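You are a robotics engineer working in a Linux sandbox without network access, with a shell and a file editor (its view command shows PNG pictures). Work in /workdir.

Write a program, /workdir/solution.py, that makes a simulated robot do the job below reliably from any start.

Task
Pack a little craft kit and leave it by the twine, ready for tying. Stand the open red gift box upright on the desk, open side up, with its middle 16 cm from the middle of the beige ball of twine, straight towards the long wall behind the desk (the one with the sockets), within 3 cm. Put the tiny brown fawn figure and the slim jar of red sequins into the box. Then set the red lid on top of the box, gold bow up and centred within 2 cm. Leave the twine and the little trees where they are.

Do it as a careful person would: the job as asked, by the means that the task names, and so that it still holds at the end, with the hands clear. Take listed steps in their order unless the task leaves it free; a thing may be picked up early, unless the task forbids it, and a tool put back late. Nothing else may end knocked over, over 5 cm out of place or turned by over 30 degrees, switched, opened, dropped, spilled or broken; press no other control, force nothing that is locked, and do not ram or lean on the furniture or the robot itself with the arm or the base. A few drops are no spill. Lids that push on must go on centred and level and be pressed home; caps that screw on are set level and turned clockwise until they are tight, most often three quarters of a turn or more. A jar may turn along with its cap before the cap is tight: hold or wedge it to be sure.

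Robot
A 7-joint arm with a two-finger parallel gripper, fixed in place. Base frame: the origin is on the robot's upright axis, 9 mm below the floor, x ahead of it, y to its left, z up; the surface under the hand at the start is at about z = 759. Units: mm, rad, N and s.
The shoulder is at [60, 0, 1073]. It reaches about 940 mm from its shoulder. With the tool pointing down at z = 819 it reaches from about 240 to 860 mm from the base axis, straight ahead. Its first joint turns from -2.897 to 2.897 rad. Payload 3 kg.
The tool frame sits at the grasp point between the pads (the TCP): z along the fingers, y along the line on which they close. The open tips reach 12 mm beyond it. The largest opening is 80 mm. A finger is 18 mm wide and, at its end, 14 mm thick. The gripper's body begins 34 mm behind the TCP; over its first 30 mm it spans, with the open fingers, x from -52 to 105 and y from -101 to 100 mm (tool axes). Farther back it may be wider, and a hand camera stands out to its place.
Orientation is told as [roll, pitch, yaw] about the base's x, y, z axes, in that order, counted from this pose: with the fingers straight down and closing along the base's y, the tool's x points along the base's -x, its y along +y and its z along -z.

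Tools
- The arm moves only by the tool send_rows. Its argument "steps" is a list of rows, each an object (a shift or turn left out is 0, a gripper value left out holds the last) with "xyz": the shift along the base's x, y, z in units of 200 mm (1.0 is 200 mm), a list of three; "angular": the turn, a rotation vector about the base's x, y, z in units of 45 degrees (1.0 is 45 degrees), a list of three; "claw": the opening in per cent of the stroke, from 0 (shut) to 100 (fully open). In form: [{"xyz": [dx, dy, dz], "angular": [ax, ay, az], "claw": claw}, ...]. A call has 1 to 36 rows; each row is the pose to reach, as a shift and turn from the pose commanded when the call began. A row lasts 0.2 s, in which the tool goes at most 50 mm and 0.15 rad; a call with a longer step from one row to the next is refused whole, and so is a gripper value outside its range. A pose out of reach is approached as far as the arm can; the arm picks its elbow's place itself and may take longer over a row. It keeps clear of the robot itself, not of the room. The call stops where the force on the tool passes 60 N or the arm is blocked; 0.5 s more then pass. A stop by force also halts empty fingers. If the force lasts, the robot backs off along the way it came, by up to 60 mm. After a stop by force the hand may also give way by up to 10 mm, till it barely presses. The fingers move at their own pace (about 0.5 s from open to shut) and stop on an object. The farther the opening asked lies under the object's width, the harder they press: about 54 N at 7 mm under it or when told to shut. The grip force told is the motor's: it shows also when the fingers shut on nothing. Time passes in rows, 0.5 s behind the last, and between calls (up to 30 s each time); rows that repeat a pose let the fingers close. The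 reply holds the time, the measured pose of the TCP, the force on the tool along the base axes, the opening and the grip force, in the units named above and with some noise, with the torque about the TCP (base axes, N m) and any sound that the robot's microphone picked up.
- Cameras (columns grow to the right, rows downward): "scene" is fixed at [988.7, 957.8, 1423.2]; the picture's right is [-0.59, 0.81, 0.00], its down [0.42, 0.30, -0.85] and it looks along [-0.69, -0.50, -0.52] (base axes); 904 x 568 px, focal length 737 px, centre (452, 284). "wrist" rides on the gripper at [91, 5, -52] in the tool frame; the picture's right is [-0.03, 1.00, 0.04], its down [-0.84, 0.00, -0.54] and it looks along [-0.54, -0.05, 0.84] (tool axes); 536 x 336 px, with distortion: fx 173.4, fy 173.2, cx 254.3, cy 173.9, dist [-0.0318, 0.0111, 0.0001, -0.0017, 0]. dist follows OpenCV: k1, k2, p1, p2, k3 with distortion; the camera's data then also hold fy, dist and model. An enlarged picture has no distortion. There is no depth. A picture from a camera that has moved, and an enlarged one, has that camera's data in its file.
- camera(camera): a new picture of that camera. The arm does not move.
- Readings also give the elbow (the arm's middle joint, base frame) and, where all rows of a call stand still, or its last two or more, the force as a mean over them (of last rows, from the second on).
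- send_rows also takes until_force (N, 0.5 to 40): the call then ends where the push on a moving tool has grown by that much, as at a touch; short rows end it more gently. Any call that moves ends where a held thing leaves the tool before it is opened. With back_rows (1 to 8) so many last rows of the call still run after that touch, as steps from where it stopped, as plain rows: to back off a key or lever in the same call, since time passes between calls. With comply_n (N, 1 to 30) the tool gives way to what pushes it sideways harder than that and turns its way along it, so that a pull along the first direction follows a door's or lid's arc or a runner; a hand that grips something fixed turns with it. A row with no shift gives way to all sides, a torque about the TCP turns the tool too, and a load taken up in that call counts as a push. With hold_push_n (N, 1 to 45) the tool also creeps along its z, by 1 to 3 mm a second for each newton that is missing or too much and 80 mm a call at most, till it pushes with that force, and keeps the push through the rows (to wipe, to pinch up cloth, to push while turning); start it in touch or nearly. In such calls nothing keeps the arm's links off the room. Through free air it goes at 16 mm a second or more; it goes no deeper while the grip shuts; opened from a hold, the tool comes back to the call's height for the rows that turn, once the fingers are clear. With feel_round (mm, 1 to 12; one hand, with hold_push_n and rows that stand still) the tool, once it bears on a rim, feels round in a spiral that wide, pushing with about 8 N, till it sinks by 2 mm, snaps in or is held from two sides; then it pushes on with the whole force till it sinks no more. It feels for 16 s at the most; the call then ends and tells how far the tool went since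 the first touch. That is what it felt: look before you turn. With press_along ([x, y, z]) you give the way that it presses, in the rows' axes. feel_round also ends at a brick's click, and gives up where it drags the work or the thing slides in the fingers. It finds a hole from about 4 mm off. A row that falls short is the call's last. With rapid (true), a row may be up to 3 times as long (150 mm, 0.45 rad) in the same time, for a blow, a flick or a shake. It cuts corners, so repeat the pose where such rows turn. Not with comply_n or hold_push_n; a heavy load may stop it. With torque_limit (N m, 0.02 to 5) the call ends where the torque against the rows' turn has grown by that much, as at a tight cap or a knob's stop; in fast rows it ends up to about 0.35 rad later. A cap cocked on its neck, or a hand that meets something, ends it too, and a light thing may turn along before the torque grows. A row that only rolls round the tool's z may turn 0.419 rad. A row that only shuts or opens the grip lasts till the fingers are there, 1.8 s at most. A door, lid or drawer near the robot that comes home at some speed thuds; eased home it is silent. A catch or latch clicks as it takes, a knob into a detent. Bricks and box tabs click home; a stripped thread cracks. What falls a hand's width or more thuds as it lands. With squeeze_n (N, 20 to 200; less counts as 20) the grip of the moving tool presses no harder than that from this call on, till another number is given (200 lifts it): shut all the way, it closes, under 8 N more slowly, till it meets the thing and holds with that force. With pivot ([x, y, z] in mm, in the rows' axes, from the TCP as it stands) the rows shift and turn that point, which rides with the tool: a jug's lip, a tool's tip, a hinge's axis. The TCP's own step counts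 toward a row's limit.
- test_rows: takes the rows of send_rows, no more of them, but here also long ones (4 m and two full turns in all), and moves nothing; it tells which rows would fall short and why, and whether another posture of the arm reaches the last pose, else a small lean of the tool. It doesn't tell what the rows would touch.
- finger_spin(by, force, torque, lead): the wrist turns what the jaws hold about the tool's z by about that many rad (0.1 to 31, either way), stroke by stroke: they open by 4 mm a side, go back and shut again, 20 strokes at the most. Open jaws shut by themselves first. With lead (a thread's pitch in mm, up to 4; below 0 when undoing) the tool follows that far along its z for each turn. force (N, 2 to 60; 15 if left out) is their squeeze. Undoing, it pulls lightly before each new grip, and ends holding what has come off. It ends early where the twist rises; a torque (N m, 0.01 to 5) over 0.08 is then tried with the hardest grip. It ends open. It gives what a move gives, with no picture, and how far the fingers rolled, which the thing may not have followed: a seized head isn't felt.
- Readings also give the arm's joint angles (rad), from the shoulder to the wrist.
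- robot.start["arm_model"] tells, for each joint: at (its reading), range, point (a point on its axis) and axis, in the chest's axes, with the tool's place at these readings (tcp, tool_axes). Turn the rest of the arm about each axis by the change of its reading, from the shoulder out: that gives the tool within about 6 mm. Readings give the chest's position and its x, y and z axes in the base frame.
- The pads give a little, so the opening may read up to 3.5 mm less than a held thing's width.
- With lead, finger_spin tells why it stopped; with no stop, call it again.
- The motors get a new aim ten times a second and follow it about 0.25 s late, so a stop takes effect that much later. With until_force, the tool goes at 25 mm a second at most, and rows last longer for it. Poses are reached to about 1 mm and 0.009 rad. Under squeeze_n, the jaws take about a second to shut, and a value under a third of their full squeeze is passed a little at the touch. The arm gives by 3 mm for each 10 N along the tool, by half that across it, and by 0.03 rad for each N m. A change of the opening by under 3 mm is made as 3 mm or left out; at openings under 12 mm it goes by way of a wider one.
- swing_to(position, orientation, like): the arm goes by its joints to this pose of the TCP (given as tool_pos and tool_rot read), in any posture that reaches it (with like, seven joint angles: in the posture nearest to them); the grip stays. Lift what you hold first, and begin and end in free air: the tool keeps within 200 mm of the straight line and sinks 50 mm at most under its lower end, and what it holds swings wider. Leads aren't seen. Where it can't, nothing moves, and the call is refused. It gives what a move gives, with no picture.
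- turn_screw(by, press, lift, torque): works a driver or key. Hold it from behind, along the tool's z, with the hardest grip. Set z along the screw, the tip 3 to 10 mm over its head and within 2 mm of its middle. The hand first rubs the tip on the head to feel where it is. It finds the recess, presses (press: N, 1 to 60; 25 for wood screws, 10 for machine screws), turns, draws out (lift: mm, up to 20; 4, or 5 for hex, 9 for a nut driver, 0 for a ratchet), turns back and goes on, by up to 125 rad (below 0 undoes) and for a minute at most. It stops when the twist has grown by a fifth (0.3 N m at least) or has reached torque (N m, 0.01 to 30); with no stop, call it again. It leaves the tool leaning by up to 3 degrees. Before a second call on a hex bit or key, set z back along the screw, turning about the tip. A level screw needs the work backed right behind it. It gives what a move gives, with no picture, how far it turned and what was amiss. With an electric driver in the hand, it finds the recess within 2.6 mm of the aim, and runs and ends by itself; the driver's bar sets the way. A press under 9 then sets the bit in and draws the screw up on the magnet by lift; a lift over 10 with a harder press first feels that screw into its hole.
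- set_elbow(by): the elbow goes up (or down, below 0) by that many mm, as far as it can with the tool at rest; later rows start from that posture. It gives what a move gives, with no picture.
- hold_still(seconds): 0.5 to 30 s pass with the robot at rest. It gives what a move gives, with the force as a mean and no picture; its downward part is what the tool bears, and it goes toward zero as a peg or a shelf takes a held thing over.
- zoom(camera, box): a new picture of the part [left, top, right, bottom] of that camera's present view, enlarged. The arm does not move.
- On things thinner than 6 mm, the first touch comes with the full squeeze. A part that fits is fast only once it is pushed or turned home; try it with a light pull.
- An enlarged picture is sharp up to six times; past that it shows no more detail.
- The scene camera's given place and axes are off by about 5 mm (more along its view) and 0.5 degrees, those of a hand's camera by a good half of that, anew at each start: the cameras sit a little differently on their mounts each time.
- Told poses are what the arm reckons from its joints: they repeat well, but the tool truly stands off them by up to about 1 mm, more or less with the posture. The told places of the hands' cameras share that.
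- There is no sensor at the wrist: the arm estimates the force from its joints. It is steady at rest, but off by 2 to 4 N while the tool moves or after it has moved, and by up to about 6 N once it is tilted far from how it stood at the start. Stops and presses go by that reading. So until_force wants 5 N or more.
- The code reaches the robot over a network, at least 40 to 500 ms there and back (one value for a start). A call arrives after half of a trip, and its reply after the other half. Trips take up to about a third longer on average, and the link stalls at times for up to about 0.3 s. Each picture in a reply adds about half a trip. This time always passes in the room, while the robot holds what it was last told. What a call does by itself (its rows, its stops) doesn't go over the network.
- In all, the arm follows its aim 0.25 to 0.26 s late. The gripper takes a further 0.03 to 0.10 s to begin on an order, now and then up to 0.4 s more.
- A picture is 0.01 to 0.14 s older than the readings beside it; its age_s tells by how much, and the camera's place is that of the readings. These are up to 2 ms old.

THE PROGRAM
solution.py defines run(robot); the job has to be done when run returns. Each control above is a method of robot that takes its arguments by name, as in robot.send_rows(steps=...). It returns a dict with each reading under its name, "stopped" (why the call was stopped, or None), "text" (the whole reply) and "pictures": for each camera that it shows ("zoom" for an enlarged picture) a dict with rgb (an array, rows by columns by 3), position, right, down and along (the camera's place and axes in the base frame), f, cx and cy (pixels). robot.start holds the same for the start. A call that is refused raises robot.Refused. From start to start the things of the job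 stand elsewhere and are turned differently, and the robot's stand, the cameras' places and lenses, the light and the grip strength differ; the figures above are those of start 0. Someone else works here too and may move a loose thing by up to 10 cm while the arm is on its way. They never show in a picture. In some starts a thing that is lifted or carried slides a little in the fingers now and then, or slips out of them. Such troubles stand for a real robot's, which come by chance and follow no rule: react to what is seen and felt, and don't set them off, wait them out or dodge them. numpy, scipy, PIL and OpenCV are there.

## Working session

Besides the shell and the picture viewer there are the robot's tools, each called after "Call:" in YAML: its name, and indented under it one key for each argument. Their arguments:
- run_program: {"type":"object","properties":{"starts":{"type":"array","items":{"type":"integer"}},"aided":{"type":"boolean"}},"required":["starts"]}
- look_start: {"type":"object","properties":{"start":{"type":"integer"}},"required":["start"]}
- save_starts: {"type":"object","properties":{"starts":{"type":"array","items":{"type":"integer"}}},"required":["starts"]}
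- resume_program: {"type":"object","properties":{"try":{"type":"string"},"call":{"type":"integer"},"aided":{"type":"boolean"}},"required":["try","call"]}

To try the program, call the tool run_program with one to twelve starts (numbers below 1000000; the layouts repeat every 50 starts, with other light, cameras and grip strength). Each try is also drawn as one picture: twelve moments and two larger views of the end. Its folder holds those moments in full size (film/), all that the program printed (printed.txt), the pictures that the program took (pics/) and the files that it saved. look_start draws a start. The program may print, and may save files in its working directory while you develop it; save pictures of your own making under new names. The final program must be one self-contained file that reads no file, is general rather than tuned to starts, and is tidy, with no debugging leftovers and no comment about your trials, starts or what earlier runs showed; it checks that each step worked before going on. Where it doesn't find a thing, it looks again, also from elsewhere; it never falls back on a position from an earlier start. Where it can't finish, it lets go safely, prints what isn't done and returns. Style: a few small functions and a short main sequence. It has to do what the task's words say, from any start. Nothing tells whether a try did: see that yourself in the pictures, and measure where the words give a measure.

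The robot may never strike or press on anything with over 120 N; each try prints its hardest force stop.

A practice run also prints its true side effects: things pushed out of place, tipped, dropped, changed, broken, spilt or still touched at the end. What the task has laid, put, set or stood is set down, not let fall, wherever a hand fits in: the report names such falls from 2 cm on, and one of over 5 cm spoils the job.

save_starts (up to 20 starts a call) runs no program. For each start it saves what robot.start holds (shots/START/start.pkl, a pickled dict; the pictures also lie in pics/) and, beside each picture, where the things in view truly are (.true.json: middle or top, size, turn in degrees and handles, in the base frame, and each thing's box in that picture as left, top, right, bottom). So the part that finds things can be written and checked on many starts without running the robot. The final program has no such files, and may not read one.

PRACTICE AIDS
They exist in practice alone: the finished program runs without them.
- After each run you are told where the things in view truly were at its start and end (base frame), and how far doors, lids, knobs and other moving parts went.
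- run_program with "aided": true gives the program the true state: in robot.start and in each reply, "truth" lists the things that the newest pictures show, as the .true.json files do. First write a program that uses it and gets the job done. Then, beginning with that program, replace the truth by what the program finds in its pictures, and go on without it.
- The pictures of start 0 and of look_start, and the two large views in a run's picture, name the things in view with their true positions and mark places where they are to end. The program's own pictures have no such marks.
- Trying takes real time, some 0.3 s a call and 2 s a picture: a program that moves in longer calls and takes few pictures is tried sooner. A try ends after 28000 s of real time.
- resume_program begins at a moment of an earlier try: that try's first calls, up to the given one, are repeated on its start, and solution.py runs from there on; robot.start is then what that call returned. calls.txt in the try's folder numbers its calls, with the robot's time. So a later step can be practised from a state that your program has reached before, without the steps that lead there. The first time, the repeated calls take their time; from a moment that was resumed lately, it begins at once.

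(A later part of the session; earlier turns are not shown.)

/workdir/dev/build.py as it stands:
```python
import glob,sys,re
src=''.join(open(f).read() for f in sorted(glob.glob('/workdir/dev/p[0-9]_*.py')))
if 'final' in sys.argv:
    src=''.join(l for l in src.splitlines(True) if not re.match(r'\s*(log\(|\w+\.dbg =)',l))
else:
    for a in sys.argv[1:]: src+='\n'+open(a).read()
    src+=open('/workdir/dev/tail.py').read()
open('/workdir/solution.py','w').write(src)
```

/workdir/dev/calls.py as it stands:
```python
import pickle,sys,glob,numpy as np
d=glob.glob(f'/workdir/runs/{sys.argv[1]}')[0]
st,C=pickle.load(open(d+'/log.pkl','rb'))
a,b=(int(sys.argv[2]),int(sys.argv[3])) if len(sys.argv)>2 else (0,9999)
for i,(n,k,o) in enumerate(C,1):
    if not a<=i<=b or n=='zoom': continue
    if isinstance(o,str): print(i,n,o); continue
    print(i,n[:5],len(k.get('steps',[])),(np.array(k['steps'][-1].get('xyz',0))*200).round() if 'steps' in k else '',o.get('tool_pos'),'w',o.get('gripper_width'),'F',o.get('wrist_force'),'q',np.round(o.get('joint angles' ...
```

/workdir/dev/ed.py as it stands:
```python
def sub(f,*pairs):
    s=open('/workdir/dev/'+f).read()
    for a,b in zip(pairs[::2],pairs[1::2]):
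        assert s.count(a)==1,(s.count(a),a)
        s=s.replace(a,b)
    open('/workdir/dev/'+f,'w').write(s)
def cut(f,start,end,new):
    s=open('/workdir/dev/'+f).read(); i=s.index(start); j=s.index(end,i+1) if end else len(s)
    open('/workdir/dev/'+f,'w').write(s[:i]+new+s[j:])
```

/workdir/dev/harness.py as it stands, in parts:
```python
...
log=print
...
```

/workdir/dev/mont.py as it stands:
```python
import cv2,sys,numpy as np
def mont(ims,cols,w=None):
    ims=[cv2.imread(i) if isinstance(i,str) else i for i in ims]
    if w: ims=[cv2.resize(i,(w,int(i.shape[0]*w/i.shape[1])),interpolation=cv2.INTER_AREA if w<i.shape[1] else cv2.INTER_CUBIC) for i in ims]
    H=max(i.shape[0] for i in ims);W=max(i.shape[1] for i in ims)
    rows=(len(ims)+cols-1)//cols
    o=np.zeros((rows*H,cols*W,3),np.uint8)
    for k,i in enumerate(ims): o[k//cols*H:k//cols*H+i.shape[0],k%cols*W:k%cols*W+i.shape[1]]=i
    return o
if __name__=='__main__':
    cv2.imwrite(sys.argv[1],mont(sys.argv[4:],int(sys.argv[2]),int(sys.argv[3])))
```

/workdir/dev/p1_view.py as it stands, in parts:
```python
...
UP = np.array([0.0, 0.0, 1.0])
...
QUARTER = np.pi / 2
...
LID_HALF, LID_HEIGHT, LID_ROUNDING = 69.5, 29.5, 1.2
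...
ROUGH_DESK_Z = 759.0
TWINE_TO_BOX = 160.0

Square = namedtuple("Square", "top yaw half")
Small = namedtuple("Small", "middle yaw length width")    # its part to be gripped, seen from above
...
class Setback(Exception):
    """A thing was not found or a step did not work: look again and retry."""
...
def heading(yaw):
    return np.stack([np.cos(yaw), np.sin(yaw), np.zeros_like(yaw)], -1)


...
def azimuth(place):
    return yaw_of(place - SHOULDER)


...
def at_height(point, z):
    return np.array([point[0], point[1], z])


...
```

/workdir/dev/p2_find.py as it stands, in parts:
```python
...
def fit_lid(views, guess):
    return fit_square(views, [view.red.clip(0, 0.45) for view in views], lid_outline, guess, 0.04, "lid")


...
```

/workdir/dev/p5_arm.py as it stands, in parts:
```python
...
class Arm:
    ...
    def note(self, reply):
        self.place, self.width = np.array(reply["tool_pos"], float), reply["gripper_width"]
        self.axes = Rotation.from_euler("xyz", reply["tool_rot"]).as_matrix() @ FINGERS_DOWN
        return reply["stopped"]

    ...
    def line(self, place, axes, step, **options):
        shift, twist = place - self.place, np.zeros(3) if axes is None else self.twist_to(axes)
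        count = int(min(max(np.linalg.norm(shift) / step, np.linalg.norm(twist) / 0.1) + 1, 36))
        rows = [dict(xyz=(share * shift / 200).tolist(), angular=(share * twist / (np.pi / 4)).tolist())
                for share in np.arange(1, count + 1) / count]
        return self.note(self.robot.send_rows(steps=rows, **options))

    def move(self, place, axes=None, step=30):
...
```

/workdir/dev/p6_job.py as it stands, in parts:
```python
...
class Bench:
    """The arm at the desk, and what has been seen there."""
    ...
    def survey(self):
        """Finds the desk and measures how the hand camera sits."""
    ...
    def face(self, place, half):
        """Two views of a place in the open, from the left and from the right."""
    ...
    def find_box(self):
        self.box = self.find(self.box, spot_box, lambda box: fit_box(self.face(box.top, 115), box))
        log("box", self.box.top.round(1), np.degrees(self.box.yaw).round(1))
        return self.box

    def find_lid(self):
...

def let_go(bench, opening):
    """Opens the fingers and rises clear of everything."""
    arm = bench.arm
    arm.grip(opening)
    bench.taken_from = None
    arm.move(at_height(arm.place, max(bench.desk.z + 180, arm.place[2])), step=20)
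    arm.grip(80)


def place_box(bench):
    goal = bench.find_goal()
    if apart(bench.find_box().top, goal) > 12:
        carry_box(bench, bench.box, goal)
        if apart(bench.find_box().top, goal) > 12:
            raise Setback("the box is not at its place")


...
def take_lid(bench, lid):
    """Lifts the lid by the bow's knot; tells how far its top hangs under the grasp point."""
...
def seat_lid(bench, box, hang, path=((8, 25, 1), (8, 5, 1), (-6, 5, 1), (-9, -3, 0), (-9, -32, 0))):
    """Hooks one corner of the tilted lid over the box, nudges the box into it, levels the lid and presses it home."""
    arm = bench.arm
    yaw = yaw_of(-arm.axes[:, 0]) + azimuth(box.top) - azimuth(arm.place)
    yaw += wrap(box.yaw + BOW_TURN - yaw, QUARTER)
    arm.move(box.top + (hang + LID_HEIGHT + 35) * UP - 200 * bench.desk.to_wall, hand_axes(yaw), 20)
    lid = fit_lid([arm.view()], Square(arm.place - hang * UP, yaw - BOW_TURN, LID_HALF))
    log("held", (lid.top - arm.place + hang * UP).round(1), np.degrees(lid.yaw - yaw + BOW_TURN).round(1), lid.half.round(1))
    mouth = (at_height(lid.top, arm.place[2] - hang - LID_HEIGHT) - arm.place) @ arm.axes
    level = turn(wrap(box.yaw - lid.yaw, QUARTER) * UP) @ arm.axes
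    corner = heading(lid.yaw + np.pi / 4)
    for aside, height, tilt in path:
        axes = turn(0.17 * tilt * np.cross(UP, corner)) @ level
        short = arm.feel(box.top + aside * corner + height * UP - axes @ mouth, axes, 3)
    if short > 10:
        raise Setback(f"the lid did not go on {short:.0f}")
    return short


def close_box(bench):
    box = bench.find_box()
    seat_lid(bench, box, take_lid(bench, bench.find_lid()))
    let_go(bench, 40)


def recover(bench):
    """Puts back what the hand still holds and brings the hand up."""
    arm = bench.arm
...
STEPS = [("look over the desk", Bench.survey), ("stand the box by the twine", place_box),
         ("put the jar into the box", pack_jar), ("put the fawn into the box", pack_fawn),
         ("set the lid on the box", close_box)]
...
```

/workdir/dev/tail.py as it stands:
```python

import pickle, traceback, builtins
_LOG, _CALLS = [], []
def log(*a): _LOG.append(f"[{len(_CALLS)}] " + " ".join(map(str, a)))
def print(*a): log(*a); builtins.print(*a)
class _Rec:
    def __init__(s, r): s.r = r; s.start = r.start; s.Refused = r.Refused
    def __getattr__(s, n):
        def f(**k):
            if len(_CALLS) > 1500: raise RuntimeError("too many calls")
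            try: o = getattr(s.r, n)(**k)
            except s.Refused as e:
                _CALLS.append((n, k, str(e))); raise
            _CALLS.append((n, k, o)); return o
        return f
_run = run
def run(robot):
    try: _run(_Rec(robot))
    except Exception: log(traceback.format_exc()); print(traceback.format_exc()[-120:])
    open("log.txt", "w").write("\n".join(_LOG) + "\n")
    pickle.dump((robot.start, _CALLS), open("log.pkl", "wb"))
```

```bash
cd /workdir/dev; cat > x1.py <<'E'
def run(robot):
    b=Bench(robot); b.survey()
    def pb():
        for _ in range(4):
            try: return place_box(b)
            except Setback as x: print('pb',x); recover(b)
    pb(); hang=None
    rng=np.random.default_rng(1)
    for k in range(10):
        e=np.r_[rng.uniform(-3.5,3.5,2),rng.uniform(-2,2)]*(k>0); a=rng.uniform(-.03,.03)*(k>0)
        try:
            b.find_box(); hang=take_lid(b,b.find_lid())
            s=seat_lid(b,Square(b.box.top+e,b.box.yaw+a,64),hang); print(e.round(),round(np.degrees(a),1),'ok %.1f'%(s+e[2]))
        except Setback as x: print(e.round(),round(np.degrees(a),1),x)
        recover(b); hang=None
        if k%3==2: pb()
E
python3 build.py x1.py
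```

```text
(no output)
```

Call:
run_program:
  starts: [1]
  aided: true

```text
start 1: the program ran to its end; ended at 186 s after 101 calls; force stops 0; side effects: none; picture: runs/019_start1/film.png
truly, at the start (base frame, mm): gift box middle [429.0, 19.0, 797.0], turned 10.0 degrees; craft desk top [1164.0, 323.0, 749.0], turned 4.0 degrees; fawn figurine middle [351.0, 530.0, 762.0], turned -151.0 degrees; sequin jar middle [619.0, 532.0, 787.0], turned 18.0 degrees; box lid middle [616.0, -222.0, 775.0], turned 99.0 degrees; tall green bottle-brush tree middle [399.0, 489.0, 797.0], turned 4.0 degrees; leaning frosted bottle-brush tree middle [448.0, 508.0, 795.0], turned 4.0 degrees; wired craft berry middle [382.0, 363.0, 754.0], turned 12.0 degrees; berry zip bag middle [395.0, 375.0, 752.0]; wired craft berry middle [393.0, 367.0, 753.0], turned -117.0 degrees; wired craft berry middle [401.0, 366.0, 754.0], turned -155.0 degrees; wired craft berry middle [398.0, 353.0, 754.0], turned -152.0 degrees; wired craft berry middle [391.0, 349.0, 753.0], turned 78.0 degrees; frosted bottle-brush tree middle [494.0, 523.0, 796.0], turned 4.0 degrees; wired craft berry middle [410.0, 353.0, 754.0], turned -155.0 degrees; wired craft berry middle [424.0, 357.0, 754.0], turned 84.0 degrees
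truly, at the end (base frame, mm): gift box middle [631.0, 131.0, 797.0], turned 5.0 degrees; fawn figurine middle [351.0, 530.0, 762.0], turned -151.0 degrees; sequin jar middle [619.0, 532.0, 787.0], turned 18.0 degrees; box lid middle [618.0, -187.0, 775.0], turned 100.0 degrees; ball of twine middle [650.0, -35.0, 786.0], turned 4.0 degrees
[ 0.  0. -0.] 0.0 ok 3.1
n move
    raise Setback("the arm did not get where it should")
<run_path>.Setback: the arm did not get where it should
```

```bash
cd /workdir/dev; tail -42 ../runs/019_start1/log.txt; python3 calls.py 19 88 101
```

```text
[56] twine [649.3 -33.7 824. ]
[60] box [427.6  18.8 846.3] 10.3
[63]   grip 26 26.0
[64]   feel False [ 0.1 -0.3  0.2]
[65]   grip 0 3.0
[69]   feel True [ 0.  -0.1  6. ]
[70]   grip 20 20.0
[72]   grip 80 80.0
[77] box [636.8 125.6 846.3] 4.5
[81] box [636.6 125.7 846.5] 4.5
[85] lid [ 615.3 -222.3  781.7] 99.0
[88]   grip 40 40.0
[89]   feel True [ 0.  -0.1  7.4]
[91]   grip 0 17.5
[94] held [-0.5  0.5  0.6] -1.4 69.0
[95]   feel False [ 0.6  0.5 -0.4]
[96]   feel False [-0.3  0.1 -0.2]
[97]   feel False [-0.5 -0.7  0.7]
[98]   feel False [ 0.7  0.1 -0.1]
[99]   feel True [-0.4 -0.1  3.1]
[99] [ 0.  0. -0.] 0.0 ok 3.1
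[101] Traceback (most recent call last):
  File "solution.py", line 998, in run
    try: _run(_Rec(robot))
         ~~~~^^^^^^^^^^^^^
  File "solution.py", line 979, in run
    recover(b); hang=None
    ~~~~~~~^^^
  File "solution.py", line 941, in recover
    bench.travel(place + 140 * UP, axes)
    ~~~~~~~~~~~~^^^^^^^^^^^^^^^^^^^^^^^^
  File "solution.py", line 710, in travel
    arm.move(place, axes)
    ~~~~~~~~^^^^^^^^^^^^^
  File "solution.py", line 593, in move
    raise Setback("the arm did not get where it should")
<run_path>.Setback: the arm did not get where it should

[101] n move
    raise Setback("the arm did not get where it should")
<run_path>.Setback: the arm did not get where it should
Traceback (most recent call last):
  File "/workdir/dev/calls.py", line 2, in <module>
    d=glob.glob(f'/workdir/runs/{sys.argv[1]}')[0]
      ~~~~~~~~~~~~~~~~~~~~~~~~~~~~~~~~~~~~~~~~~^^^
IndexError: list index out of range
```

View /workdir/runs/019_start1/film.png

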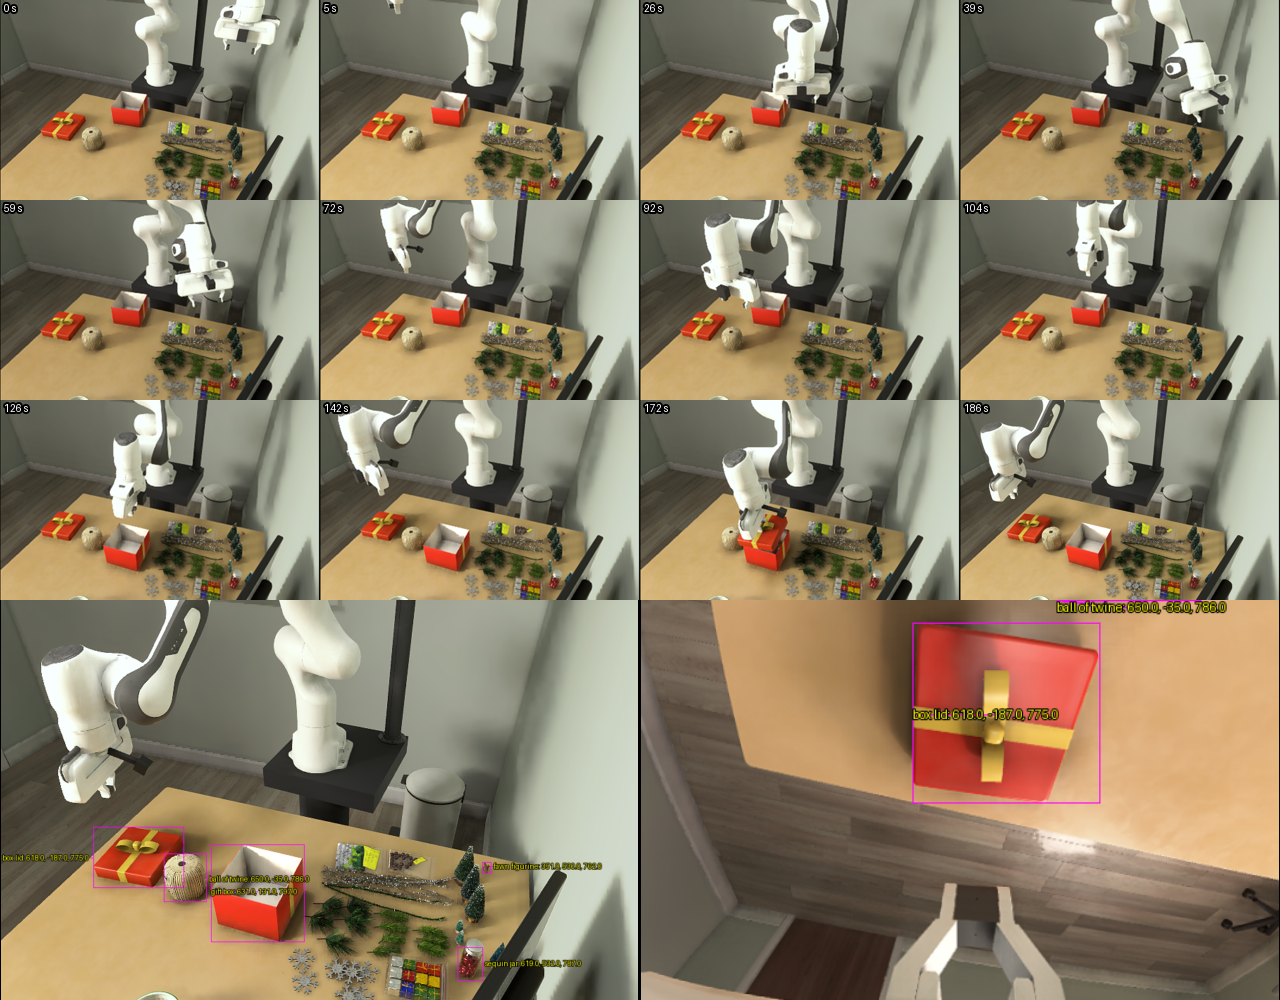

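```bash
cd /workdir/dev; cat calls.py pics.py; python3 calls.py '019*' 99 101; cat > x1.py <<'E'
def run(robot):
    b=Bench(robot); b.survey()
    def rec():
        for _ in range(3):
            try: return recover(b)
            except Setback as x: print('rec')
    def pb():
        for _ in range(4):
            try: return place_box(b)
            except Setback as x: print('pb'); rec()
    pb(); hang=None
    rng=np.random.default_rng(1)
    for k in range(1,11):
        e=np.r_[rng.uniform(-3.5,3.5,2),rng.uniform(-2,2)]*(k>0); a=rng.uniform(-.03,.03)*(k>0)
        try:
            b.find_box(); hang=take_lid(b,b.find_lid())
            s=seat_lid(b,Square(b.box.top+e,b.box.yaw+a,64),hang); print(e.round(),round(np.degrees(a),1),'ok %.1f'%(s+e[2]))
        except Setback as x: print(e.round(),round(np.degrees(a),1),x)
        rec(); hang=None
        if k%3==2: pb()
E
python3 build.py x1.py
```

```text
import pickle,sys,glob,numpy as np
d=glob.glob(f'/workdir/runs/{sys.argv[1]}')[0]
st,C=pickle.load(open(d+'/log.pkl','rb'))
a,b=(int(sys.argv[2]),int(sys.argv[3])) if len(sys.argv)>2 else (0,9999)
for i,(n,k,o) in enumerate(C,1):
    if not a<=i<=b or n=='zoom': continue
    if isinstance(o,str): print(i,n,o); continue
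    print(i,n[:5],len(k.get('steps',[])),(np.array(k['steps'][-1].get('xyz',0))*200).round() if 'steps' in k else '',o.get('tool_pos'),'w',o.get('gripper_width'),'F',o.get('wrist_force'),'q',np.round(o.get('joint angles',0),1).tolist(),(o.get('stopped') or '')[:50])
import pickle,sys,glob,numpy as np,cv2
from mont import mont
ims=[]
for a in sys.argv[2:]:
    if 'start' in a: st,C=pickle.load(open(glob.glob(f'/workdir/runs/{a}')[0]+'/log.pkl','rb')); continue
    lo,hi=(list(map(int,a.split('-')))*2)[:2] if '-' in a else (int(a),int(a))
    for i in range(lo,hi+1):
        n,k,o=C[i-1]
        if n in('zoom','camera'):
            im=np.ascontiguousarray(list(o['pictures'].values())[0]['rgb'][...,::-1]); cv2.putText(im,str(i),(5,20),0,.6,(255,0,0),2); ims.append(im)
cv2.imwrite('/tmp/a.png',mont(ims,int(sys.argv[1]),min(536,1600//int(sys.argv[1]))))
99 send_ 10 [ -1.  -0. -29.] [630.1, 131.1, 861.0] w 17.8 F [1.0, 0.3, 0.8] q [0.1, 0.4, 0.1, 2.1, -0.1, 0.6, 1.6] stopped in row 10: the force on the tool changed b
100 send_ 5 [ 0.  0. 71.] [629.8, 131.4, 932.7] w 17.8 F [1.2, -0.3, -1.9] q [0.1, 0.3, 0.1, 2.1, -0.1, 0.8, 1.6] 
101 send_ 12 [ -14. -354.   -0.] [615.7, -222.7, 931.9] w 0.0 F [1.2, 2.3, -0.8] q [-0.3, 0.3, -0.1, 2.0, 0.0, 0.8, 0.9] stopped in row 12: the held thing left the tool; t
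```

Call:
run_program:
  starts: [2]
  aided: true

```text
start 2: the program ran to its end; ended at 795 s after 425 calls; force stops 0; side effects: none; picture: runs/020_start2/film.png
truly, at the start (base frame, mm): gift box middle [397.0, 136.0, 790.0], turned -90.0 degrees; craft desk top [1131.0, 435.0, 742.0], turned 6.0 degrees; fawn figurine middle [389.0, 643.0, 756.0], turned 75.0 degrees; sequin jar middle [555.0, 646.0, 780.0], turned -10.0 degrees; box lid middle [646.0, -99.0, 768.0], turned -68.0 degrees; pom-pom zip bag middle [392.0, 349.0, 746.0]; berry zip bag middle [360.0, 456.0, 746.0]; dark green pom-pom middle [423.0, 366.0, 747.0], turned 6.0 degrees; light green pom-pom middle [426.0, 356.0, 747.0], turned 6.0 degrees; white pom-pom middle [430.0, 340.0, 747.0], turned 6.0 degrees; tinsel pipe cleaner middle [423.0, 415.0, 746.0]; tall green bottle-brush tree middle [360.0, 570.0, 794.0], turned 6.0 degrees; tinsel pipe cleaner middle [424.0, 420.0, 744.0]; tinsel pipe cleaner middle [422.0, 445.0, 748.0]; white pom-pom middle [438.0, 313.0, 747.0], turned 6.0 degrees; tinsel pipe cleaner middle [441.0, 435.0, 745.0]
truly, at the end (base frame, mm): gift box middle [758.0, 230.0, 790.0], turned -85.0 degrees; craft desk top [1131.0, 435.0, 742.0], turned 6.0 degrees; fawn figurine middle [389.0, 643.0, 756.0], turned 75.0 degrees; sequin jar middle [555.0, 646.0, 780.0], turned -10.0 degrees; box lid middle [638.0, -106.0, 768.0], turned -78.0 degrees; ball of twine middle [759.0, 83.0, 774.0], turned 6.0 degrees; white glue pot middle [896.0, 207.0, 765.0], turned 6.0 degrees
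[ 0.  3. -1.] 1.5 ok 4.5
[-1. -1.  1.] -0.3 ok 3.4
[ 0. -3.  1.] 0.1 ok 5.0
[-1.  2. -1.] -0.2 ok 3.1
[-3. -1. -1.] -0.8 ok 4.2
[ 2. -2. -0.] 1.7 ok 4.0
[3. 2. 0.] -0.8 ok 4.0
[-2.  3.  0.] -1.3 ok 3.9
[1. 2. 0.] 1.4 ok 4.6
[-3.  0. -0.] -1.5 ok 3.8
```

```bash
cd /workdir/dev; cat > /tmp/e.py <<'E'
from ed import *
cut('p6_job.py','def run(robot)',None,'''def attempt(bench, step):
    """Does a step; after a setback, frees the hand and tries anew. Tells whether it worked."""
    for tried in range(TRIES):
        try:
            if tried:
                recover(bench)
            step(bench)
            return True
        except (Setback, bench.arm.robot.Refused) as setback:
            print(f"Setback: {setback}.")
    return False


def run(robot):
    bench = Bench(robot)
    for index, (_, step) in enumerate(STEPS):
        if not attempt(bench, step):
            attempt(bench, recover)
            print("Not done: " + "; ".join(name for name, _ in STEPS[index:]) + ".")
            return
    print("The kit is packed.")
''')
sub('p1_view.py','TWINE_TO_BOX = 160.0\n','TWINE_TO_BOX = 160.0\nTRIES = 5\n')
sub('p5_arm.py','''        return self.note(self.robot.send_rows(steps=rows, **options))
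''','''        width, stopped = self.width, self.note(self.robot.send_rows(steps=rows, **options))
        if self.width < 1 < width:
            raise Setback("a thing slipped out of the fingers")
        return stopped
''')
sub('p6_job.py','''    let_go(bench, opening)
    bench.packed''','''    let_go(bench, opening)
    bench.face(at_height(box.top, bench.desk.z + 40) + 35 * heading(azimuth(box.top)), 125)
    log("inbox")
    bench.packed''',
'''    corner = heading(lid.yaw + np.pi / 4)
''','''    corner = min(heading(box.yaw + QUARTER * np.arange(0.5, 4)), key=lambda way: way @ bench.desk.axes[:2].sum(0))
''',
'''    let_go(bench, 40)

''','''    let_go(bench, 40)
    lid = fit_lid(bench.face(box.top, 120), Square(box.top + 2 * UP, box.yaw, LID_HALF))
    log("closed", (lid.top - box.top).round(1), lid.half)

''')
E
PYTHONPATH=$PYTHONPATH:. python3 /tmp/e.py; python3 build.py; cat harness.py replay.py tab.py t3.py | head -150
```

```text
import sys,pickle,glob,time,warnings
sys.path.insert(0,'/workdir/dev')
from mont import mont
log=print
for f in sorted(glob.glob('/workdir/dev/p[0-9]_*.py')): exec(compile(open(f).read(),f,'exec'))
np.set_printoptions(suppress=True,linewidth=200,precision=2)
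TW={2:[759,83,774],6:[568,439,784]}
MOUNT=pickle.load(open('/workdir/data/mount.pkl','rb'))
def load(s):
    L=pickle.load(open(f'/workdir/data/{s}.pkl','rb')); T=L.pop()['T']
    if s in TW: T['ball of twine']=dict(centre=TW[s])
    return L,T
def mkview(l,m):
    v=View(l['pic']); v.correct(m); v.tag=l['tag']
    for lo,hi in(([-11,37,-40],[11,58,14]),([-11,-58,-40],[11,-37,14]),([-13,45,-40],[13,70,-15]),([-13,-70,-40],[13,-45,-15]),([-22,-110,-60],[22,110,-31])):
        v.hide(np.array(list(itertools.product(*zip(lo,hi))))@l['R'].T+l['p'])
    return v
def views(s,L,*tags,m=None): return [mkview(l,MOUNT[s] if m is None else m) for l in L if l['tag'] in tags]
def true_desk(T):
    d=Desk.__new__(Desk); dk=T['craft desk']; d.yaw=np.radians(dk['yaw']); d.z=dk['top'][2]; d.depth=942
    d.to_wall=heading(d.yaw+QUARTER); d.corner=np.array(dk['top'])-850*heading(d.yaw)+355*d.to_wall; d.axes=np.array([heading(d.yaw),-d.to_wall,UP]); return d
from harness import *
class Stop(BaseException): pass
class Replay:
    class Refused(Exception): pass
    def __init__(s,name,stop):
        s.start,s.C=pickle.load(open(glob.glob(f'/workdir/runs/{name}')[0]+'/log.pkl','rb')); s.i=0; s.stop=stop
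def getlog(name): return pickle.load(open(glob.glob(f'/workdir/runs/{name}')[0]+'/log.pkl','rb'))
def getmount(name):
    import re
    return np.array(eval(re.findall(r'mount (\[.*?\])',open(glob.glob(f'/workdir/runs/{name}')[0]+'/log.txt').read())[-1]))
def getviews(name,idx):
    st,C=getlog(name); m=getmount(name); out=[]
    for i,(n,k,o) in enumerate(C,1):
        if isinstance(o,str): continue
        if 'tool_pos' in o: p=np.array(o['tool_pos']); R=Rotation.from_euler('xyz',o['tool_rot']).as_matrix()@FINGERS_DOWN; w=o['gripper_width']
        if n=='zoom' and i in idx:
            v=View(o['pictures']['zoom']); v.correct(m); v.p,v.R,v.i=p,R,i
            for b in hand_blocks(w)[:7]: v.hide(p+b.reshape(-1,3)@R.T)
            out.append(v)
    return out
def draw(v,P,k=2,col=(0,255,0),im=None):
    if im is None: im=cv2.resize((v.rgb[...,::-1]*(.5+.5*v.open[...,None])).astype(np.uint8),None,fx=k,fy=k,interpolation=cv2.INTER_CUBIC)
    for u in v.pixel(P.reshape(-1,3)): cv2.circle(im,tuple(((u+.5)*k).astype(int).tolist()),1,col,-1)
    return im
import json,pickle,sys,numpy as np,glob,os
for s in sorted(int(os.path.basename(p)) for p in glob.glob('shots/*')):
    if len(sys.argv)>1 and s<int(sys.argv[1]): continue
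    T={}
    for c in('scene','wrist'):
        for t in json.load(open(f'shots/{s}/pics/000_{c}.true.json'))['things']: T[t['name']]=t
    d=pickle.load(open(f'shots/{s}/start.pkl','rb'))
    dk=T.get('craft desk',dict(yaw=0,top=[0,0,0],size=None));a=np.radians(dk['yaw']);R=np.array([[np.cos(a),np.sin(a)],[-np.sin(a),np.cos(a)]])
    L=lambda p:np.round(R@(np.array(p[:2])-dk['top'][:2])).astype(int)
    print(s,'desk',dk['top'],dk['yaw'],'robot',L([0,0]),'tool',np.round(d['tool_pos']),d['tool_rot'][2])
    o=[]
    for n in['gift box','box lid','ball of twine','fawn figurine','sequin jar']:
        t=T.get(n)
        if t: o.append(f"{n.split()[-1][:3]} {L(t['centre'])} r{int(np.hypot(t['centre'][0]-60,t['centre'][1]))} {[int(x) for x in t['size']]} y{int((t['yaw']-dk['yaw'])%360)} t{t['tilt']}")
    print('    ',' | '.join(o))
from harness import *
ims=[]
for s in map(int,sys.argv[1:]):
    L,T=load(s); d=true_desk(T); o=f'{s}'; t=time.time()
    W=views(s,L,'corner','tile','survey')
    q,e=spot_fawn(views(s,L,'corner','tile'),d,grid(d.place(240,240),250,2)); o+=f" {q:.2f} {apart(e.middle,np.array(T['fawn figurine']['centre'])):.0f}"
    jc=np.array(T['sequin jar']['centre'])
    for n,h,LW,op,dep,rc in(('fawn figurine',15,(21,6),30,(1,9),12),('sequin jar',70,(29,29),46,(-2,6),150)):
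        c=np.array(T[n]['centre']); th=Small(at_height(c,d.z+h),np.radians(T[n]['yaw']),*LW)
        F=grid(at_height(c,d.z),200,CELL); H=carve_heights(W,d,F); H[(apart(F,c)<17)|(apart(F,jc)<22)]=0
        if h==15: ims.append(cv2.resize(cv2.applyColorMap((H*2).clip(0,255).astype(np.uint8),cv2.COLORMAP_TURBO),None,fx=2,fy=2,interpolation=0))
        p,R=plan_grasp(Room(d,F,H),th,op,dep,rc); g=plan_grasp.dbg
        o+=f" | gap {g[0]:.1f} over {g[1]:.1f} mid {g[2].round()} lean {np.degrees(np.arccos(-R[2,2])):.0f} roll {R[2,1]:.2f} along {abs(R[:,1]@heading(th.yaw)):.2f}"
    print(o,f'{time.time()-t:.0f}s',flush=True)
cv2.imwrite(f'/tmp/h{sys.argv[1]}.png',mont(ims,5))
```

Call:
run_program:
  starts: [1,2,4,5,6,7]

```text
start 1: the program ran to its end; ended at 385 s after 200 calls; force stops 1, the hardest at 60 N; side effects: none; picture: runs/021_start1/film.png
truly, at the start (base frame, mm): gift box middle [429.0, 19.0, 797.0], turned 10.0 degrees; craft desk top [1164.0, 323.0, 749.0], turned 4.0 degrees; fawn figurine middle [351.0, 530.0, 762.0], turned -151.0 degrees; sequin jar middle [619.0, 532.0, 787.0], turned 18.0 degrees; box lid middle [616.0, -222.0, 775.0], turned 99.0 degrees; tall green bottle-brush tree middle [399.0, 489.0, 797.0], turned 4.0 degrees; leaning frosted bottle-brush tree middle [448.0, 508.0, 795.0], turned 4.0 degrees; wired craft berry middle [382.0, 363.0, 754.0], turned 12.0 degrees; berry zip bag middle [395.0, 375.0, 752.0]; wired craft berry middle [393.0, 367.0, 753.0], turned -117.0 degrees; wired craft berry middle [401.0, 366.0, 754.0], turned -155.0 degrees; wired craft berry middle [398.0, 353.0, 754.0], turned -152.0 degrees; wired craft berry middle [391.0, 349.0, 753.0], turned 78.0 degrees; frosted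 bottle-brush tree middle [494.0, 523.0, 796.0], turned 4.0 degrees; wired craft berry middle [410.0, 353.0, 754.0], turned -155.0 degrees; wired craft berry middle [424.0, 357.0, 754.0], turned 84.0 degrees
truly, at the end (base frame, mm): gift box middle [643.0, 119.0, 797.0], turned 5.0 degrees; craft desk top [1164.0, 323.0, 749.0], turned 4.0 degrees; box lid middle [643.0, 118.0, 845.0], turned 94.0 degrees; ball of twine middle [650.0, -35.0, 786.0], turned 4.0 degrees; pine pick middle [630.0, 254.0, 765.0], turned 4.0 degrees; pine pick middle [580.0, 260.0, 765.0], turned 4.0 degrees; glitter snowflake middle [708.0, 255.0, 750.0], turned 174.0 degrees; pine pick middle [658.0, 303.0, 767.0], turned 4.0 degrees; glitter snowflake middle [746.0, 280.0, 750.0], turned -23.0 degrees; white pom-pom middle [467.0, 229.0, 754.0], turned 4.0 degrees; pine pick middle [562.0, 306.0, 767.0], turned 4.0 degrees; white pom-pom middle [458.0, 225.0, 754.0], turned 4.0 degrees; pine pick middle [601.0, 318.0, 766.0], turned 4.0 degrees; white pom-pom middle [462.0, 237.0, 754.0], turned 4.0 degrees; white pom-pom middle [448.0, 223.0, 754.0], turned 4.0 degrees; white pom-pom middle [453.0, 234.0, 753.0], turned 4.0 degrees
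The kit is packed.

start 2: the program ran to its end; ended at 321 s after 197 calls; force stops 0; side effects: none; picture: runs/021_start2/film.png
truly, at the start (base frame, mm): gift box middle [397.0, 136.0, 790.0], turned -90.0 degrees; craft desk top [1131.0, 435.0, 742.0], turned 6.0 degrees; fawn figurine middle [389.0, 643.0, 756.0], turned 75.0 degrees; sequin jar middle [555.0, 646.0, 780.0], turned -10.0 degrees; box lid middle [646.0, -99.0, 768.0], turned -68.0 degrees; pom-pom zip bag middle [392.0, 349.0, 746.0]; berry zip bag middle [360.0, 456.0, 746.0]; dark green pom-pom middle [423.0, 366.0, 747.0], turned 6.0 degrees; light green pom-pom middle [426.0, 356.0, 747.0], turned 6.0 degrees; white pom-pom middle [430.0, 340.0, 747.0], turned 6.0 degrees; tinsel pipe cleaner middle [423.0, 415.0, 746.0]; tall green bottle-brush tree middle [360.0, 570.0, 794.0], turned 6.0 degrees; tinsel pipe cleaner middle [424.0, 420.0, 744.0]; tinsel pipe cleaner middle [422.0, 445.0, 748.0]; white pom-pom middle [438.0, 313.0, 747.0], turned 6.0 degrees; tinsel pipe cleaner middle [441.0, 435.0, 745.0]
truly, at the end (base frame, mm): gift box middle [748.0, 235.0, 790.0], turned -83.0 degrees; craft desk top [1131.0, 435.0, 742.0], turned 6.0 degrees; box lid middle [748.0, 235.0, 839.0], turned -84.0 degrees; ball of twine middle [759.0, 83.0, 774.0], turned 6.0 degrees; white glue pot middle [896.0, 207.0, 765.0], turned 6.0 degrees; glitter snowflake middle [753.0, 395.0, 745.0], turned 178.0 degrees; glitter snowflake middle [718.0, 393.0, 745.0], turned -1.0 degrees; sponge middle [865.0, 387.0, 758.0]; glitter snowflake middle [675.0, 381.0, 745.0], turned -179.0 degrees; pine pick middle [600.0, 344.0, 760.0], turned 6.0 degrees; pine pick middle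 [627.0, 395.0, 760.0], turned 6.0 degrees; glitter snowflake middle [671.0, 416.0, 745.0], turned -25.0 degrees; pine pick middle [550.0, 348.0, 758.0], turned 6.0 degrees; glitter snowflake middle [712.0, 452.0, 746.0], turned -25.0 degrees; glitter snowflake middle [666.0, 441.0, 745.0], turned 8.0 degrees; pine pick middle [569.0, 407.0, 759.0], turned 6.0 degrees
The kit is packed.

start 4: the program ran to its end; ended at 364 s after 196 calls; force stops 0; side effects: none; picture: runs/021_start4/film.png
truly, at the start (base frame, mm): gift box middle [332.0, 357.0, 792.0], turned 42.0 degrees; craft desk top [733.0, 986.0, 744.0], turned 42.0 degrees; fawn figurine middle [17.0, 753.0, 758.0], turned -115.0 degrees; sequin jar middle [147.0, 810.0, 782.0], turned 30.0 degrees; box lid middle [654.0, 229.0, 769.0], turned 121.0 degrees; white pom-pom middle [242.0, 481.0, 749.0], turned 42.0 degrees; neon yellow pom-pom middle [228.0, 493.0, 749.0], turned 42.0 degrees; white pom-pom middle [220.0, 499.0, 749.0], turned 42.0 degrees; pom-pom zip bag middle [184.0, 483.0, 747.0]; pine pick middle [313.0, 575.0, 761.0], turned 42.0 degrees; tinsel pipe cleaner middle [194.0, 564.0, 750.0]; tinsel pipe cleaner middle [170.0, 555.0, 748.0]; pine pick middle [269.0, 600.0, 761.0], turned 42.0 degrees; tinsel pipe cleaner middle [168.0, 559.0, 746.0]; tinsel pipe cleaner middle [192.0, 583.0, 747.0]; tinsel pipe cleaner middle [161.0, 585.0, 753.0]
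truly, at the end (base frame, mm): gift box middle [344.0, 415.0, 792.0], turned 42.0 degrees; craft desk top [733.0, 986.0, 744.0], turned 42.0 degrees; box lid middle [344.0, 415.0, 840.0], turned 132.0 degrees; ball of twine middle [444.0, 299.0, 777.0], turned 42.0 degrees; white pom-pom middle [242.0, 481.0, 749.0], turned 42.0 degrees; white pom-pom middle [221.0, 449.0, 748.0], turned 42.0 degrees; white pom-pom middle [214.0, 441.0, 749.0], turned 42.0 degrees; white pom-pom middle [209.0, 433.0, 749.0], turned 42.0 degrees; white pom-pom middle [216.0, 459.0, 748.0], turned 42.0 degrees; white pom-pom middle [211.0, 451.0, 749.0], turned 42.0 degrees; white pom-pom middle [202.0, 424.0, 749.0], turned 42.0 degrees; white pom-pom middle [205.0, 442.0, 748.0], turned 42.0 degrees; neon yellow pom-pom middle [228.0, 493.0, 749.0], turned 42.0 degrees; white pom-pom middle [199.0, 434.0, 749.0], turned 42.0 degrees; white pom-pom middle [206.0, 459.0, 748.0], turned 42.0 degrees; white pom-pom middle [202.0, 451.0, 748.0], turned 43.0 degrees
The kit is packed.

start 5: the program ran to its end; ended at 413 s after 302 calls; force stops 0; side effects: none; picture: runs/021_start5/film.png
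truly, at the start (base frame, mm): gift box middle [540.0, 162.0, 795.0], turned -92.0 degrees; craft desk top [1202.0, 389.0, 747.0], turned 3.0 degrees; fawn figurine middle [369.0, 502.0, 761.0], turned 58.0 degrees; sequin jar middle [634.0, 617.0, 785.0], turned -14.0 degrees; box lid middle [562.0, -13.0, 773.0], turned 17.0 degrees; dark green pom-pom middle [436.0, 347.0, 752.0], turned 3.0 degrees; white pom-pom middle [430.0, 316.0, 752.0], turned 3.0 degrees; light green pom-pom middle [436.0, 334.0, 752.0], turned 3.0 degrees; wired craft berry middle [421.0, 415.0, 752.0], turned 82.0 degrees; white pom-pom middle [442.0, 310.0, 752.0], turned 3.0 degrees; wired craft berry middle [418.0, 442.0, 752.0], turned 52.0 degrees; white pom-pom middle [435.0, 291.0, 752.0], turned 3.0 degrees; wired craft berry middle [430.0, 432.0, 752.0], turned 77.0 degrees; neon yellow pom-pom middle [454.0, 333.0, 752.0], turned 3.0 degrees; white pom-pom middle [454.0, 323.0, 752.0], turned 3.0 degrees; pom-pom zip bag middle [459.0, 349.0, 751.0]
truly, at the end (base frame, mm): gift box middle [788.0, 254.0, 795.0], turned -87.0 degrees; fawn figurine middle [369.0, 502.0, 761.0], turned 58.0 degrees; sequin jar middle [747.0, 262.0, 789.0], turned -69.0 degrees; box lid middle [562.0, -13.0, 773.0], turned 17.0 degrees; pine pick middle [639.0, 396.0, 763.0], turned 3.0 degrees; pine pick middle [696.0, 380.0, 764.0], turned 3.0 degrees; pine pick middle [599.0, 385.0, 765.0], turned 3.0 degrees; fir sprig middle [674.0, 466.0, 754.0], turned 3.0 degrees; fir sprig middle [646.0, 473.0, 754.0], turned 3.0 degrees; pine pick middle [666.0, 332.0, 764.0], turned 3.0 degrees; fir sprig middle [619.0, 461.0, 754.0], turned 3.0 degrees; pine pick middle [617.0, 338.0, 764.0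], turned 3.0 degrees; mini gift parcel middle [698.0, 493.0, 757.0], turned 9.0 degrees; glitter snowflake middle [738.0, 423.0, 750.0], turned 4.0 degrees; glitter snowflake middle [728.0, 445.0, 748.0], turned -179.0 degrees; fir sprig middle [592.0, 454.0, 754.0], turned 3.0 degrees
Setback: the arm did not get where it should.
Setback: the jar was not found.
Setback: the jar was not found.
Setback: the jar was not found.
Setback: the jar was not found.
Not done: put the jar into the box; put the fawn into the box; set the lid on the box.

start 6: the program ran to its end; ended at 371 s after 229 calls; force stops 0; side effects: none; picture: runs/021_start6/film.png
truly, at the start (base frame, mm): gift box middle [280.0, 298.0, 796.0], turned -53.0 degrees; craft desk top [723.0, 968.0, 748.0], turned 40.0 degrees; fawn figurine middle [26.0, 791.0, 762.0], turned 134.0 degrees; sequin jar middle [117.0, 826.0, 786.0], turned 33.0 degrees; box lid middle [530.0, 242.0, 774.0], turned -55.0 degrees; white pom-pom middle [180.0, 448.0, 753.0], turned 39.0 degrees; white pom-pom middle [167.0, 432.0, 753.0], turned 40.0 degrees; white pom-pom middle [164.0, 441.0, 753.0], turned 40.0 degrees; white pom-pom middle [177.0, 458.0, 753.0], turned 39.0 degrees; white pom-pom middle [160.0, 451.0, 753.0], turned 40.0 degrees; white pom-pom middle [192.0, 464.0, 753.0], turned 40.0 degrees; white pom-pom middle [183.0, 466.0, 753.0], turned 40.0 degrees; white pom-pom middle [173.0, 467.0, 753.0], turned 40.0 degrees; white pom-pom middle [198.0, 471.0, 753.0], turned 40.0 degrees; white pom-pom middle [189.0, 473.0, 753.0], turned 40.0 degrees; white pom-pom middle [163.0, 468.0, 753.0], turned 40.0 degrees
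truly, at the end (base frame, mm): gift box middle [474.0, 562.0, 796.0], turned -51.0 degrees; craft desk top [723.0, 968.0, 748.0], turned 40.0 degrees; box lid middle [473.0, 562.0, 845.0], turned -50.0 degrees; ball of twine middle [568.0, 439.0, 784.0], turned 40.0 degrees; white glue pot middle [650.0, 649.0, 771.0], turned 40.0 degrees; pine pick middle [334.0, 597.0, 765.0], turned 34.0 degrees; glitter snowflake middle [399.0, 677.0, 751.0], turned 18.0 degrees; sponge middle [534.0, 734.0, 764.0]; glitter snowflake middle [427.0, 707.0, 751.0], turned -128.0 degrees; glitter snowflake middle [371.0, 673.0, 751.0], turned -145.0 degrees; pine pick middle [322.0, 659.0, 766.0], turned 40.0 degrees; pine pick middle [284.0, 578.0, 765.0], turned 40.0 degrees; glitter snowflake middle [348.0, 700.0, 751.0], turned 8.0 degrees; pine pick middle [267.0, 637.0, 764.0], turned 40.0 degrees; glitter snowflake middle [330.0, 719.0, 751.0], turned 41.0 degrees; glitter snowflake middle [362.0, 753.0, 752.0], turned 8.0 degrees
Setback: the arm did not get where it should.
The kit is packed.

start 7: the program ran to its end; ended at 648 s after 434 calls; force stops 0; side effects: none; picture: runs/021_start7/film.png
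truly, at the start (base frame, mm): gift box middle [399.0, 390.0, 806.0], turned 141.0 degrees; craft desk top [692.0, 1012.0, 757.0], turned 44.0 degrees; sequin jar middle [135.0, 815.0, 795.0], turned 59.0 degrees; box lid middle [537.0, 216.0, 783.0], turned 167.0 degrees; ball of twine middle [548.0, 418.0, 792.0], turned 44.0 degrees; white pom-pom middle [182.0, 431.0, 762.0], turned 44.0 degrees; white pom-pom middle [189.0, 441.0, 762.0], turned 44.0 degrees; white pom-pom middle [194.0, 449.0, 762.0], turned 44.0 degrees; white pom-pom middle [200.0, 457.0, 762.0], turned 44.0 degrees; white pom-pom middle [205.0, 465.0, 762.0], turned 44.0 degrees; white pom-pom middle [179.0, 441.0, 762.0], turned 44.0 degrees; white pom-pom middle [184.0, 449.0, 762.0], turned 44.0 degrees; white pom-pom middle [210.0, 473.0, 762.0], turned 44.0 degrees; white pom-pom middle [190.0, 458.0, 762.0], turned 44.0 degrees; white pom-pom middle [215.0, 481.0, 762.0], turned 44.0 degrees; white pom-pom middle [195.0, 466.0, 762.0], turned 44.0 degrees
truly, at the end (base frame, mm): gift box middle [434.0, 530.0, 806.0], turned 134.0 degrees; craft desk top [692.0, 1012.0, 757.0], turned 44.0 degrees; fawn figurine middle [66.0, 900.0, 761.0], turned 174.0 degrees; sequin jar middle [453.0, 563.0, 799.0], turned 8.0 degrees; box lid middle [537.0, 216.0, 783.0], turned 167.0 degrees; pine pick middle [269.0, 639.0, 774.0], turned 38.0 degrees; pine pick middle [319.0, 670.0, 775.0], turned 44.0 degrees; fir sprig middle [245.0, 720.0, 765.0], turned 44.0 degrees; pine pick middle [243.0, 609.0, 775.0], turned 44.0 degrees; fir sprig middle [220.0, 707.0, 764.0], turned 44.0 degrees; pine pick middle [328.0, 615.0, 774.0], turned 44.0 degrees; mini gift parcel middle [245.0,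 757.0, 767.0], turned 50.0 degrees; fir sprig middle [205.0, 682.0, 765.0], turned 44.0 degrees; glitter snowflake middle [321.0, 731.0, 761.0], turned 46.0 degrees; glitter snowflake middle [300.0, 740.0, 758.0], turned -137.0 degrees; glitter snowflake middle [340.0, 714.0, 760.0], turned 13.0 degrees
Setback: a thing slipped out of the fingers.
Setback: the fawn slipped out of the fingers.
Setback: the hand has no room to take the fawn.
Setback: the hand has no room to take the fawn.
Setback: the hand has no room to take the fawn.
Setback: the fawn was not found.
Not done: put the fawn into the box; set the lid on the box.
```

```bash
cd /workdir/dev; cat > lg.sh <<'E'
#!/bin/bash
# log without routine lines
grep -v -E '^\[[0-9]+\]   (feel False|grip [1-9])|mount|touch at' /workdir/runs/$1/log.txt | sed 's/  */ /g' | tr '\n' ';' | fold -w 4000; echo
E
chmod +x lg.sh; for s in 1 6 7; do echo == $s; ./lg.sh 021_start$s; done; python3 calls.py 021_start1 | grep -i -E '60|block' | grep stopped | head -5;  grep -h -i 'passed\|60 N' ../runs/021_start1/calls.txt | head
```

```text
== 1
[49] feel True [-0.1 0.7 16.5];[56] twine [648.5 -34.8 823.9];[60] box [427.4 18.7 846.5] 10.3;[65] grip 0 3.0;[69] feel True [0. 0.7 4.4];[77] box [635. 125.2 847.1] 4.1;[84] jar 0.52 0.77 [617.7 530.4 823.9] [322. 108. 75.] 0.0;[84] grasp gap 12.4 mid [ 0. -0. 3.] lean 3 roll 0.00 along 1.00;[92] grip 0 27.5;[98] box [635. 125.2 846.9] 4.1;[98] release rise [0.] z [-0.05 -0.01 -1. ] [ 38. 9. -22.];[100] feel True [-0.1 -0.2 6. ];[107] inbox;[147] fawn 0.47 0.69 [348.4 527.9 763.9] [53. 91. 15.] 34.0;[147] grasp gap 10.2 mid [-1. 0. 7.] lean 24 roll 0.16 along 0.19;[155] grip 0 5.5;[161] box [634.7 125.2 847.4] 4.0;[161] release rise [36.6] z [-0. -0. -1.] [ -1. -0. -43.];[163] feel True [0.5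 0.4 5.5];[170] inbox;[174] box [635. 125.2 846.8] 4.1;[178] lid [ 615.2 -222.3 781.5] 99.0;[182] feel True [0.1 0.1 7.4];[184] grip 0 17.5;[187] held [-0.5 0.3 -0.2] -1.5 68.5;[192] feel True [ 0.4 -0.5 7.1];[200] closed [ 8. -6. 3.2] 68.44123596722886;[200] The kit is packed.;
== 6
[37] Setback: the arm did not get where it should.;[86] feel True [-0.1 0.3 15.9];[93] twine [567.4 438.3 823.4];[97] box [279.6 297.1 845.8] 37.3;[102] grip 0 3.1;[106] feel True [ 0. -0.1 6.3];[114] box [465. 560.5 845.9] 39.6;[121] jar 0.50 0.78 [116.6 824.3 823.4] [292. 79. 75.] 0.0;[121] grasp gap 12.2 mid [-0. 0. 3.] lean 29 roll -0.00 along 0.94;[129] grip 0 27.3;[135] box [465. 560.8 845.7] 39.6;[135] release rise [0.] z [ 0.37 0.31 -0.87] [-35. -8. -21.];[137] feel True [0.1 0.7 5.7];[144] inbox;[176] fawn 0.35 0.70 [ 24.1 792.6 763.4] [200. 44. 15.] 138.0;[176] grasp gap 4.7 mid [1. 0. 6.] lean 18 roll 0.21 along 0.05;[184] grip 0 6.2;[190] box [464.9 561.7 845.3] 39.7;[190] release rise [38.1] z [-0. 0. -1.] [ 2. -1. -40.];[192] feel True [0.3 0.3 5.1];[199] inbox;[203] box [464.6 561.7 845.7] 39.6;[207] lid [529.7 241.7 777. ] 124.6;[211] feel True [0.6 0.8 7.4];[213] grip 0 17.7;[216] held [-0.2 0.2 0.2] -0.9 69.3;[221] feel True [0.5 0.6 5.2];[229] closed [ 8.9 -0.2 2.9] 69.8396946974991;[229] The kit is packed.;
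== 7
[45] feel True [-0.6 -0.8 20. ];[52] twine [546.3 417.2 826.9];[56] box [397. 389.3 855.1] 51.0;[61] grip 0 3.0;[64] Setback: a thing slipped out of the fingers.;[72] twine [546.3 417.2 828.4];[76] refind the open box was not found;[86] box [383.4 481.5 855.1] 48.2;[91] grip 0 3.0;[95] feel True [-0.3 0.4 10.6];[103] box [432.4 529.6 854.7] 44.4;[110] jar 0.57 0.76 [135.2 815.2 831.4] [316. 108. 75.] 0.0;[110] grasp gap 12.3 mid [-0. 0. 3.] lean 14 roll -0.00 along 0.98;[118] grip 0 28.1;[124] box [432.4 529.5 855. ] 44.4;[124] release rise [0.] z [ 0.15 0.2 -0.97] [ 38. 10. -23.];[126] feel True [0.5 0.2 6.5];[133] inbox;[169] fawn 0.33 0.67 [ 32.1 828.3 771.4] [251. 26. 15.] 29.0;[169] grasp gap 5.6 mid [-4. 0. 7.] lean 21 roll -0.06 along 0.94;[177] grip 0 19.1;[180] refind the arm was stopped on its way;[190] box [432.2 529.3 855.3] 44.4;[190] release rise [37.1] z [ 0. 0. -1.] [ -0. -1. -43.];[191] Setback: the fawn slipped out of the fingers.;[233] fawn 0.12 0.04 [477.5 617.4 760.4] [422. 489. 4.] 178.0;[270] fawn 0.13 0.42 [ 67.6 900. 771.4] [327. 0. 15.] 149.0;[270] grasp gap -6.1 mid [-1. -1. 11.] lean 59 roll 0.20 along 0.39;[270] Setback: the hand has no room to take the fawn.;[310] fawn 0.12 0.42 [ 68.3 899.3 771.4] [327. 1. 15.] 149.0;[310] grasp gap -3.6 mid [-2. 3. 13.] lean 44 roll -0.31 along 0.37;[310] Setback: the hand has no room to take the fawn.;[350] fawn 0.12 0.42 [ 67.6 900. 771.4] [327. 0. 15.] 149.0;[350] grasp gap -4.3 mid [-1. 3. 12.] lean 44 roll -0.32 along 0.40;[350] Setback: the hand has no room to take the fawn.;[390] fawn 0.13 0.15 [195.7 835.6 760.4] [373. 136. 4.] 52.0;[431] fawn 0.11 0.04 [481. 617.4 760.4] [425. 491. 4.] 178.0;[431] Setback: the fawn was not found.;[434] Not done: put the fawn into the box; set the lid on the box.;
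```

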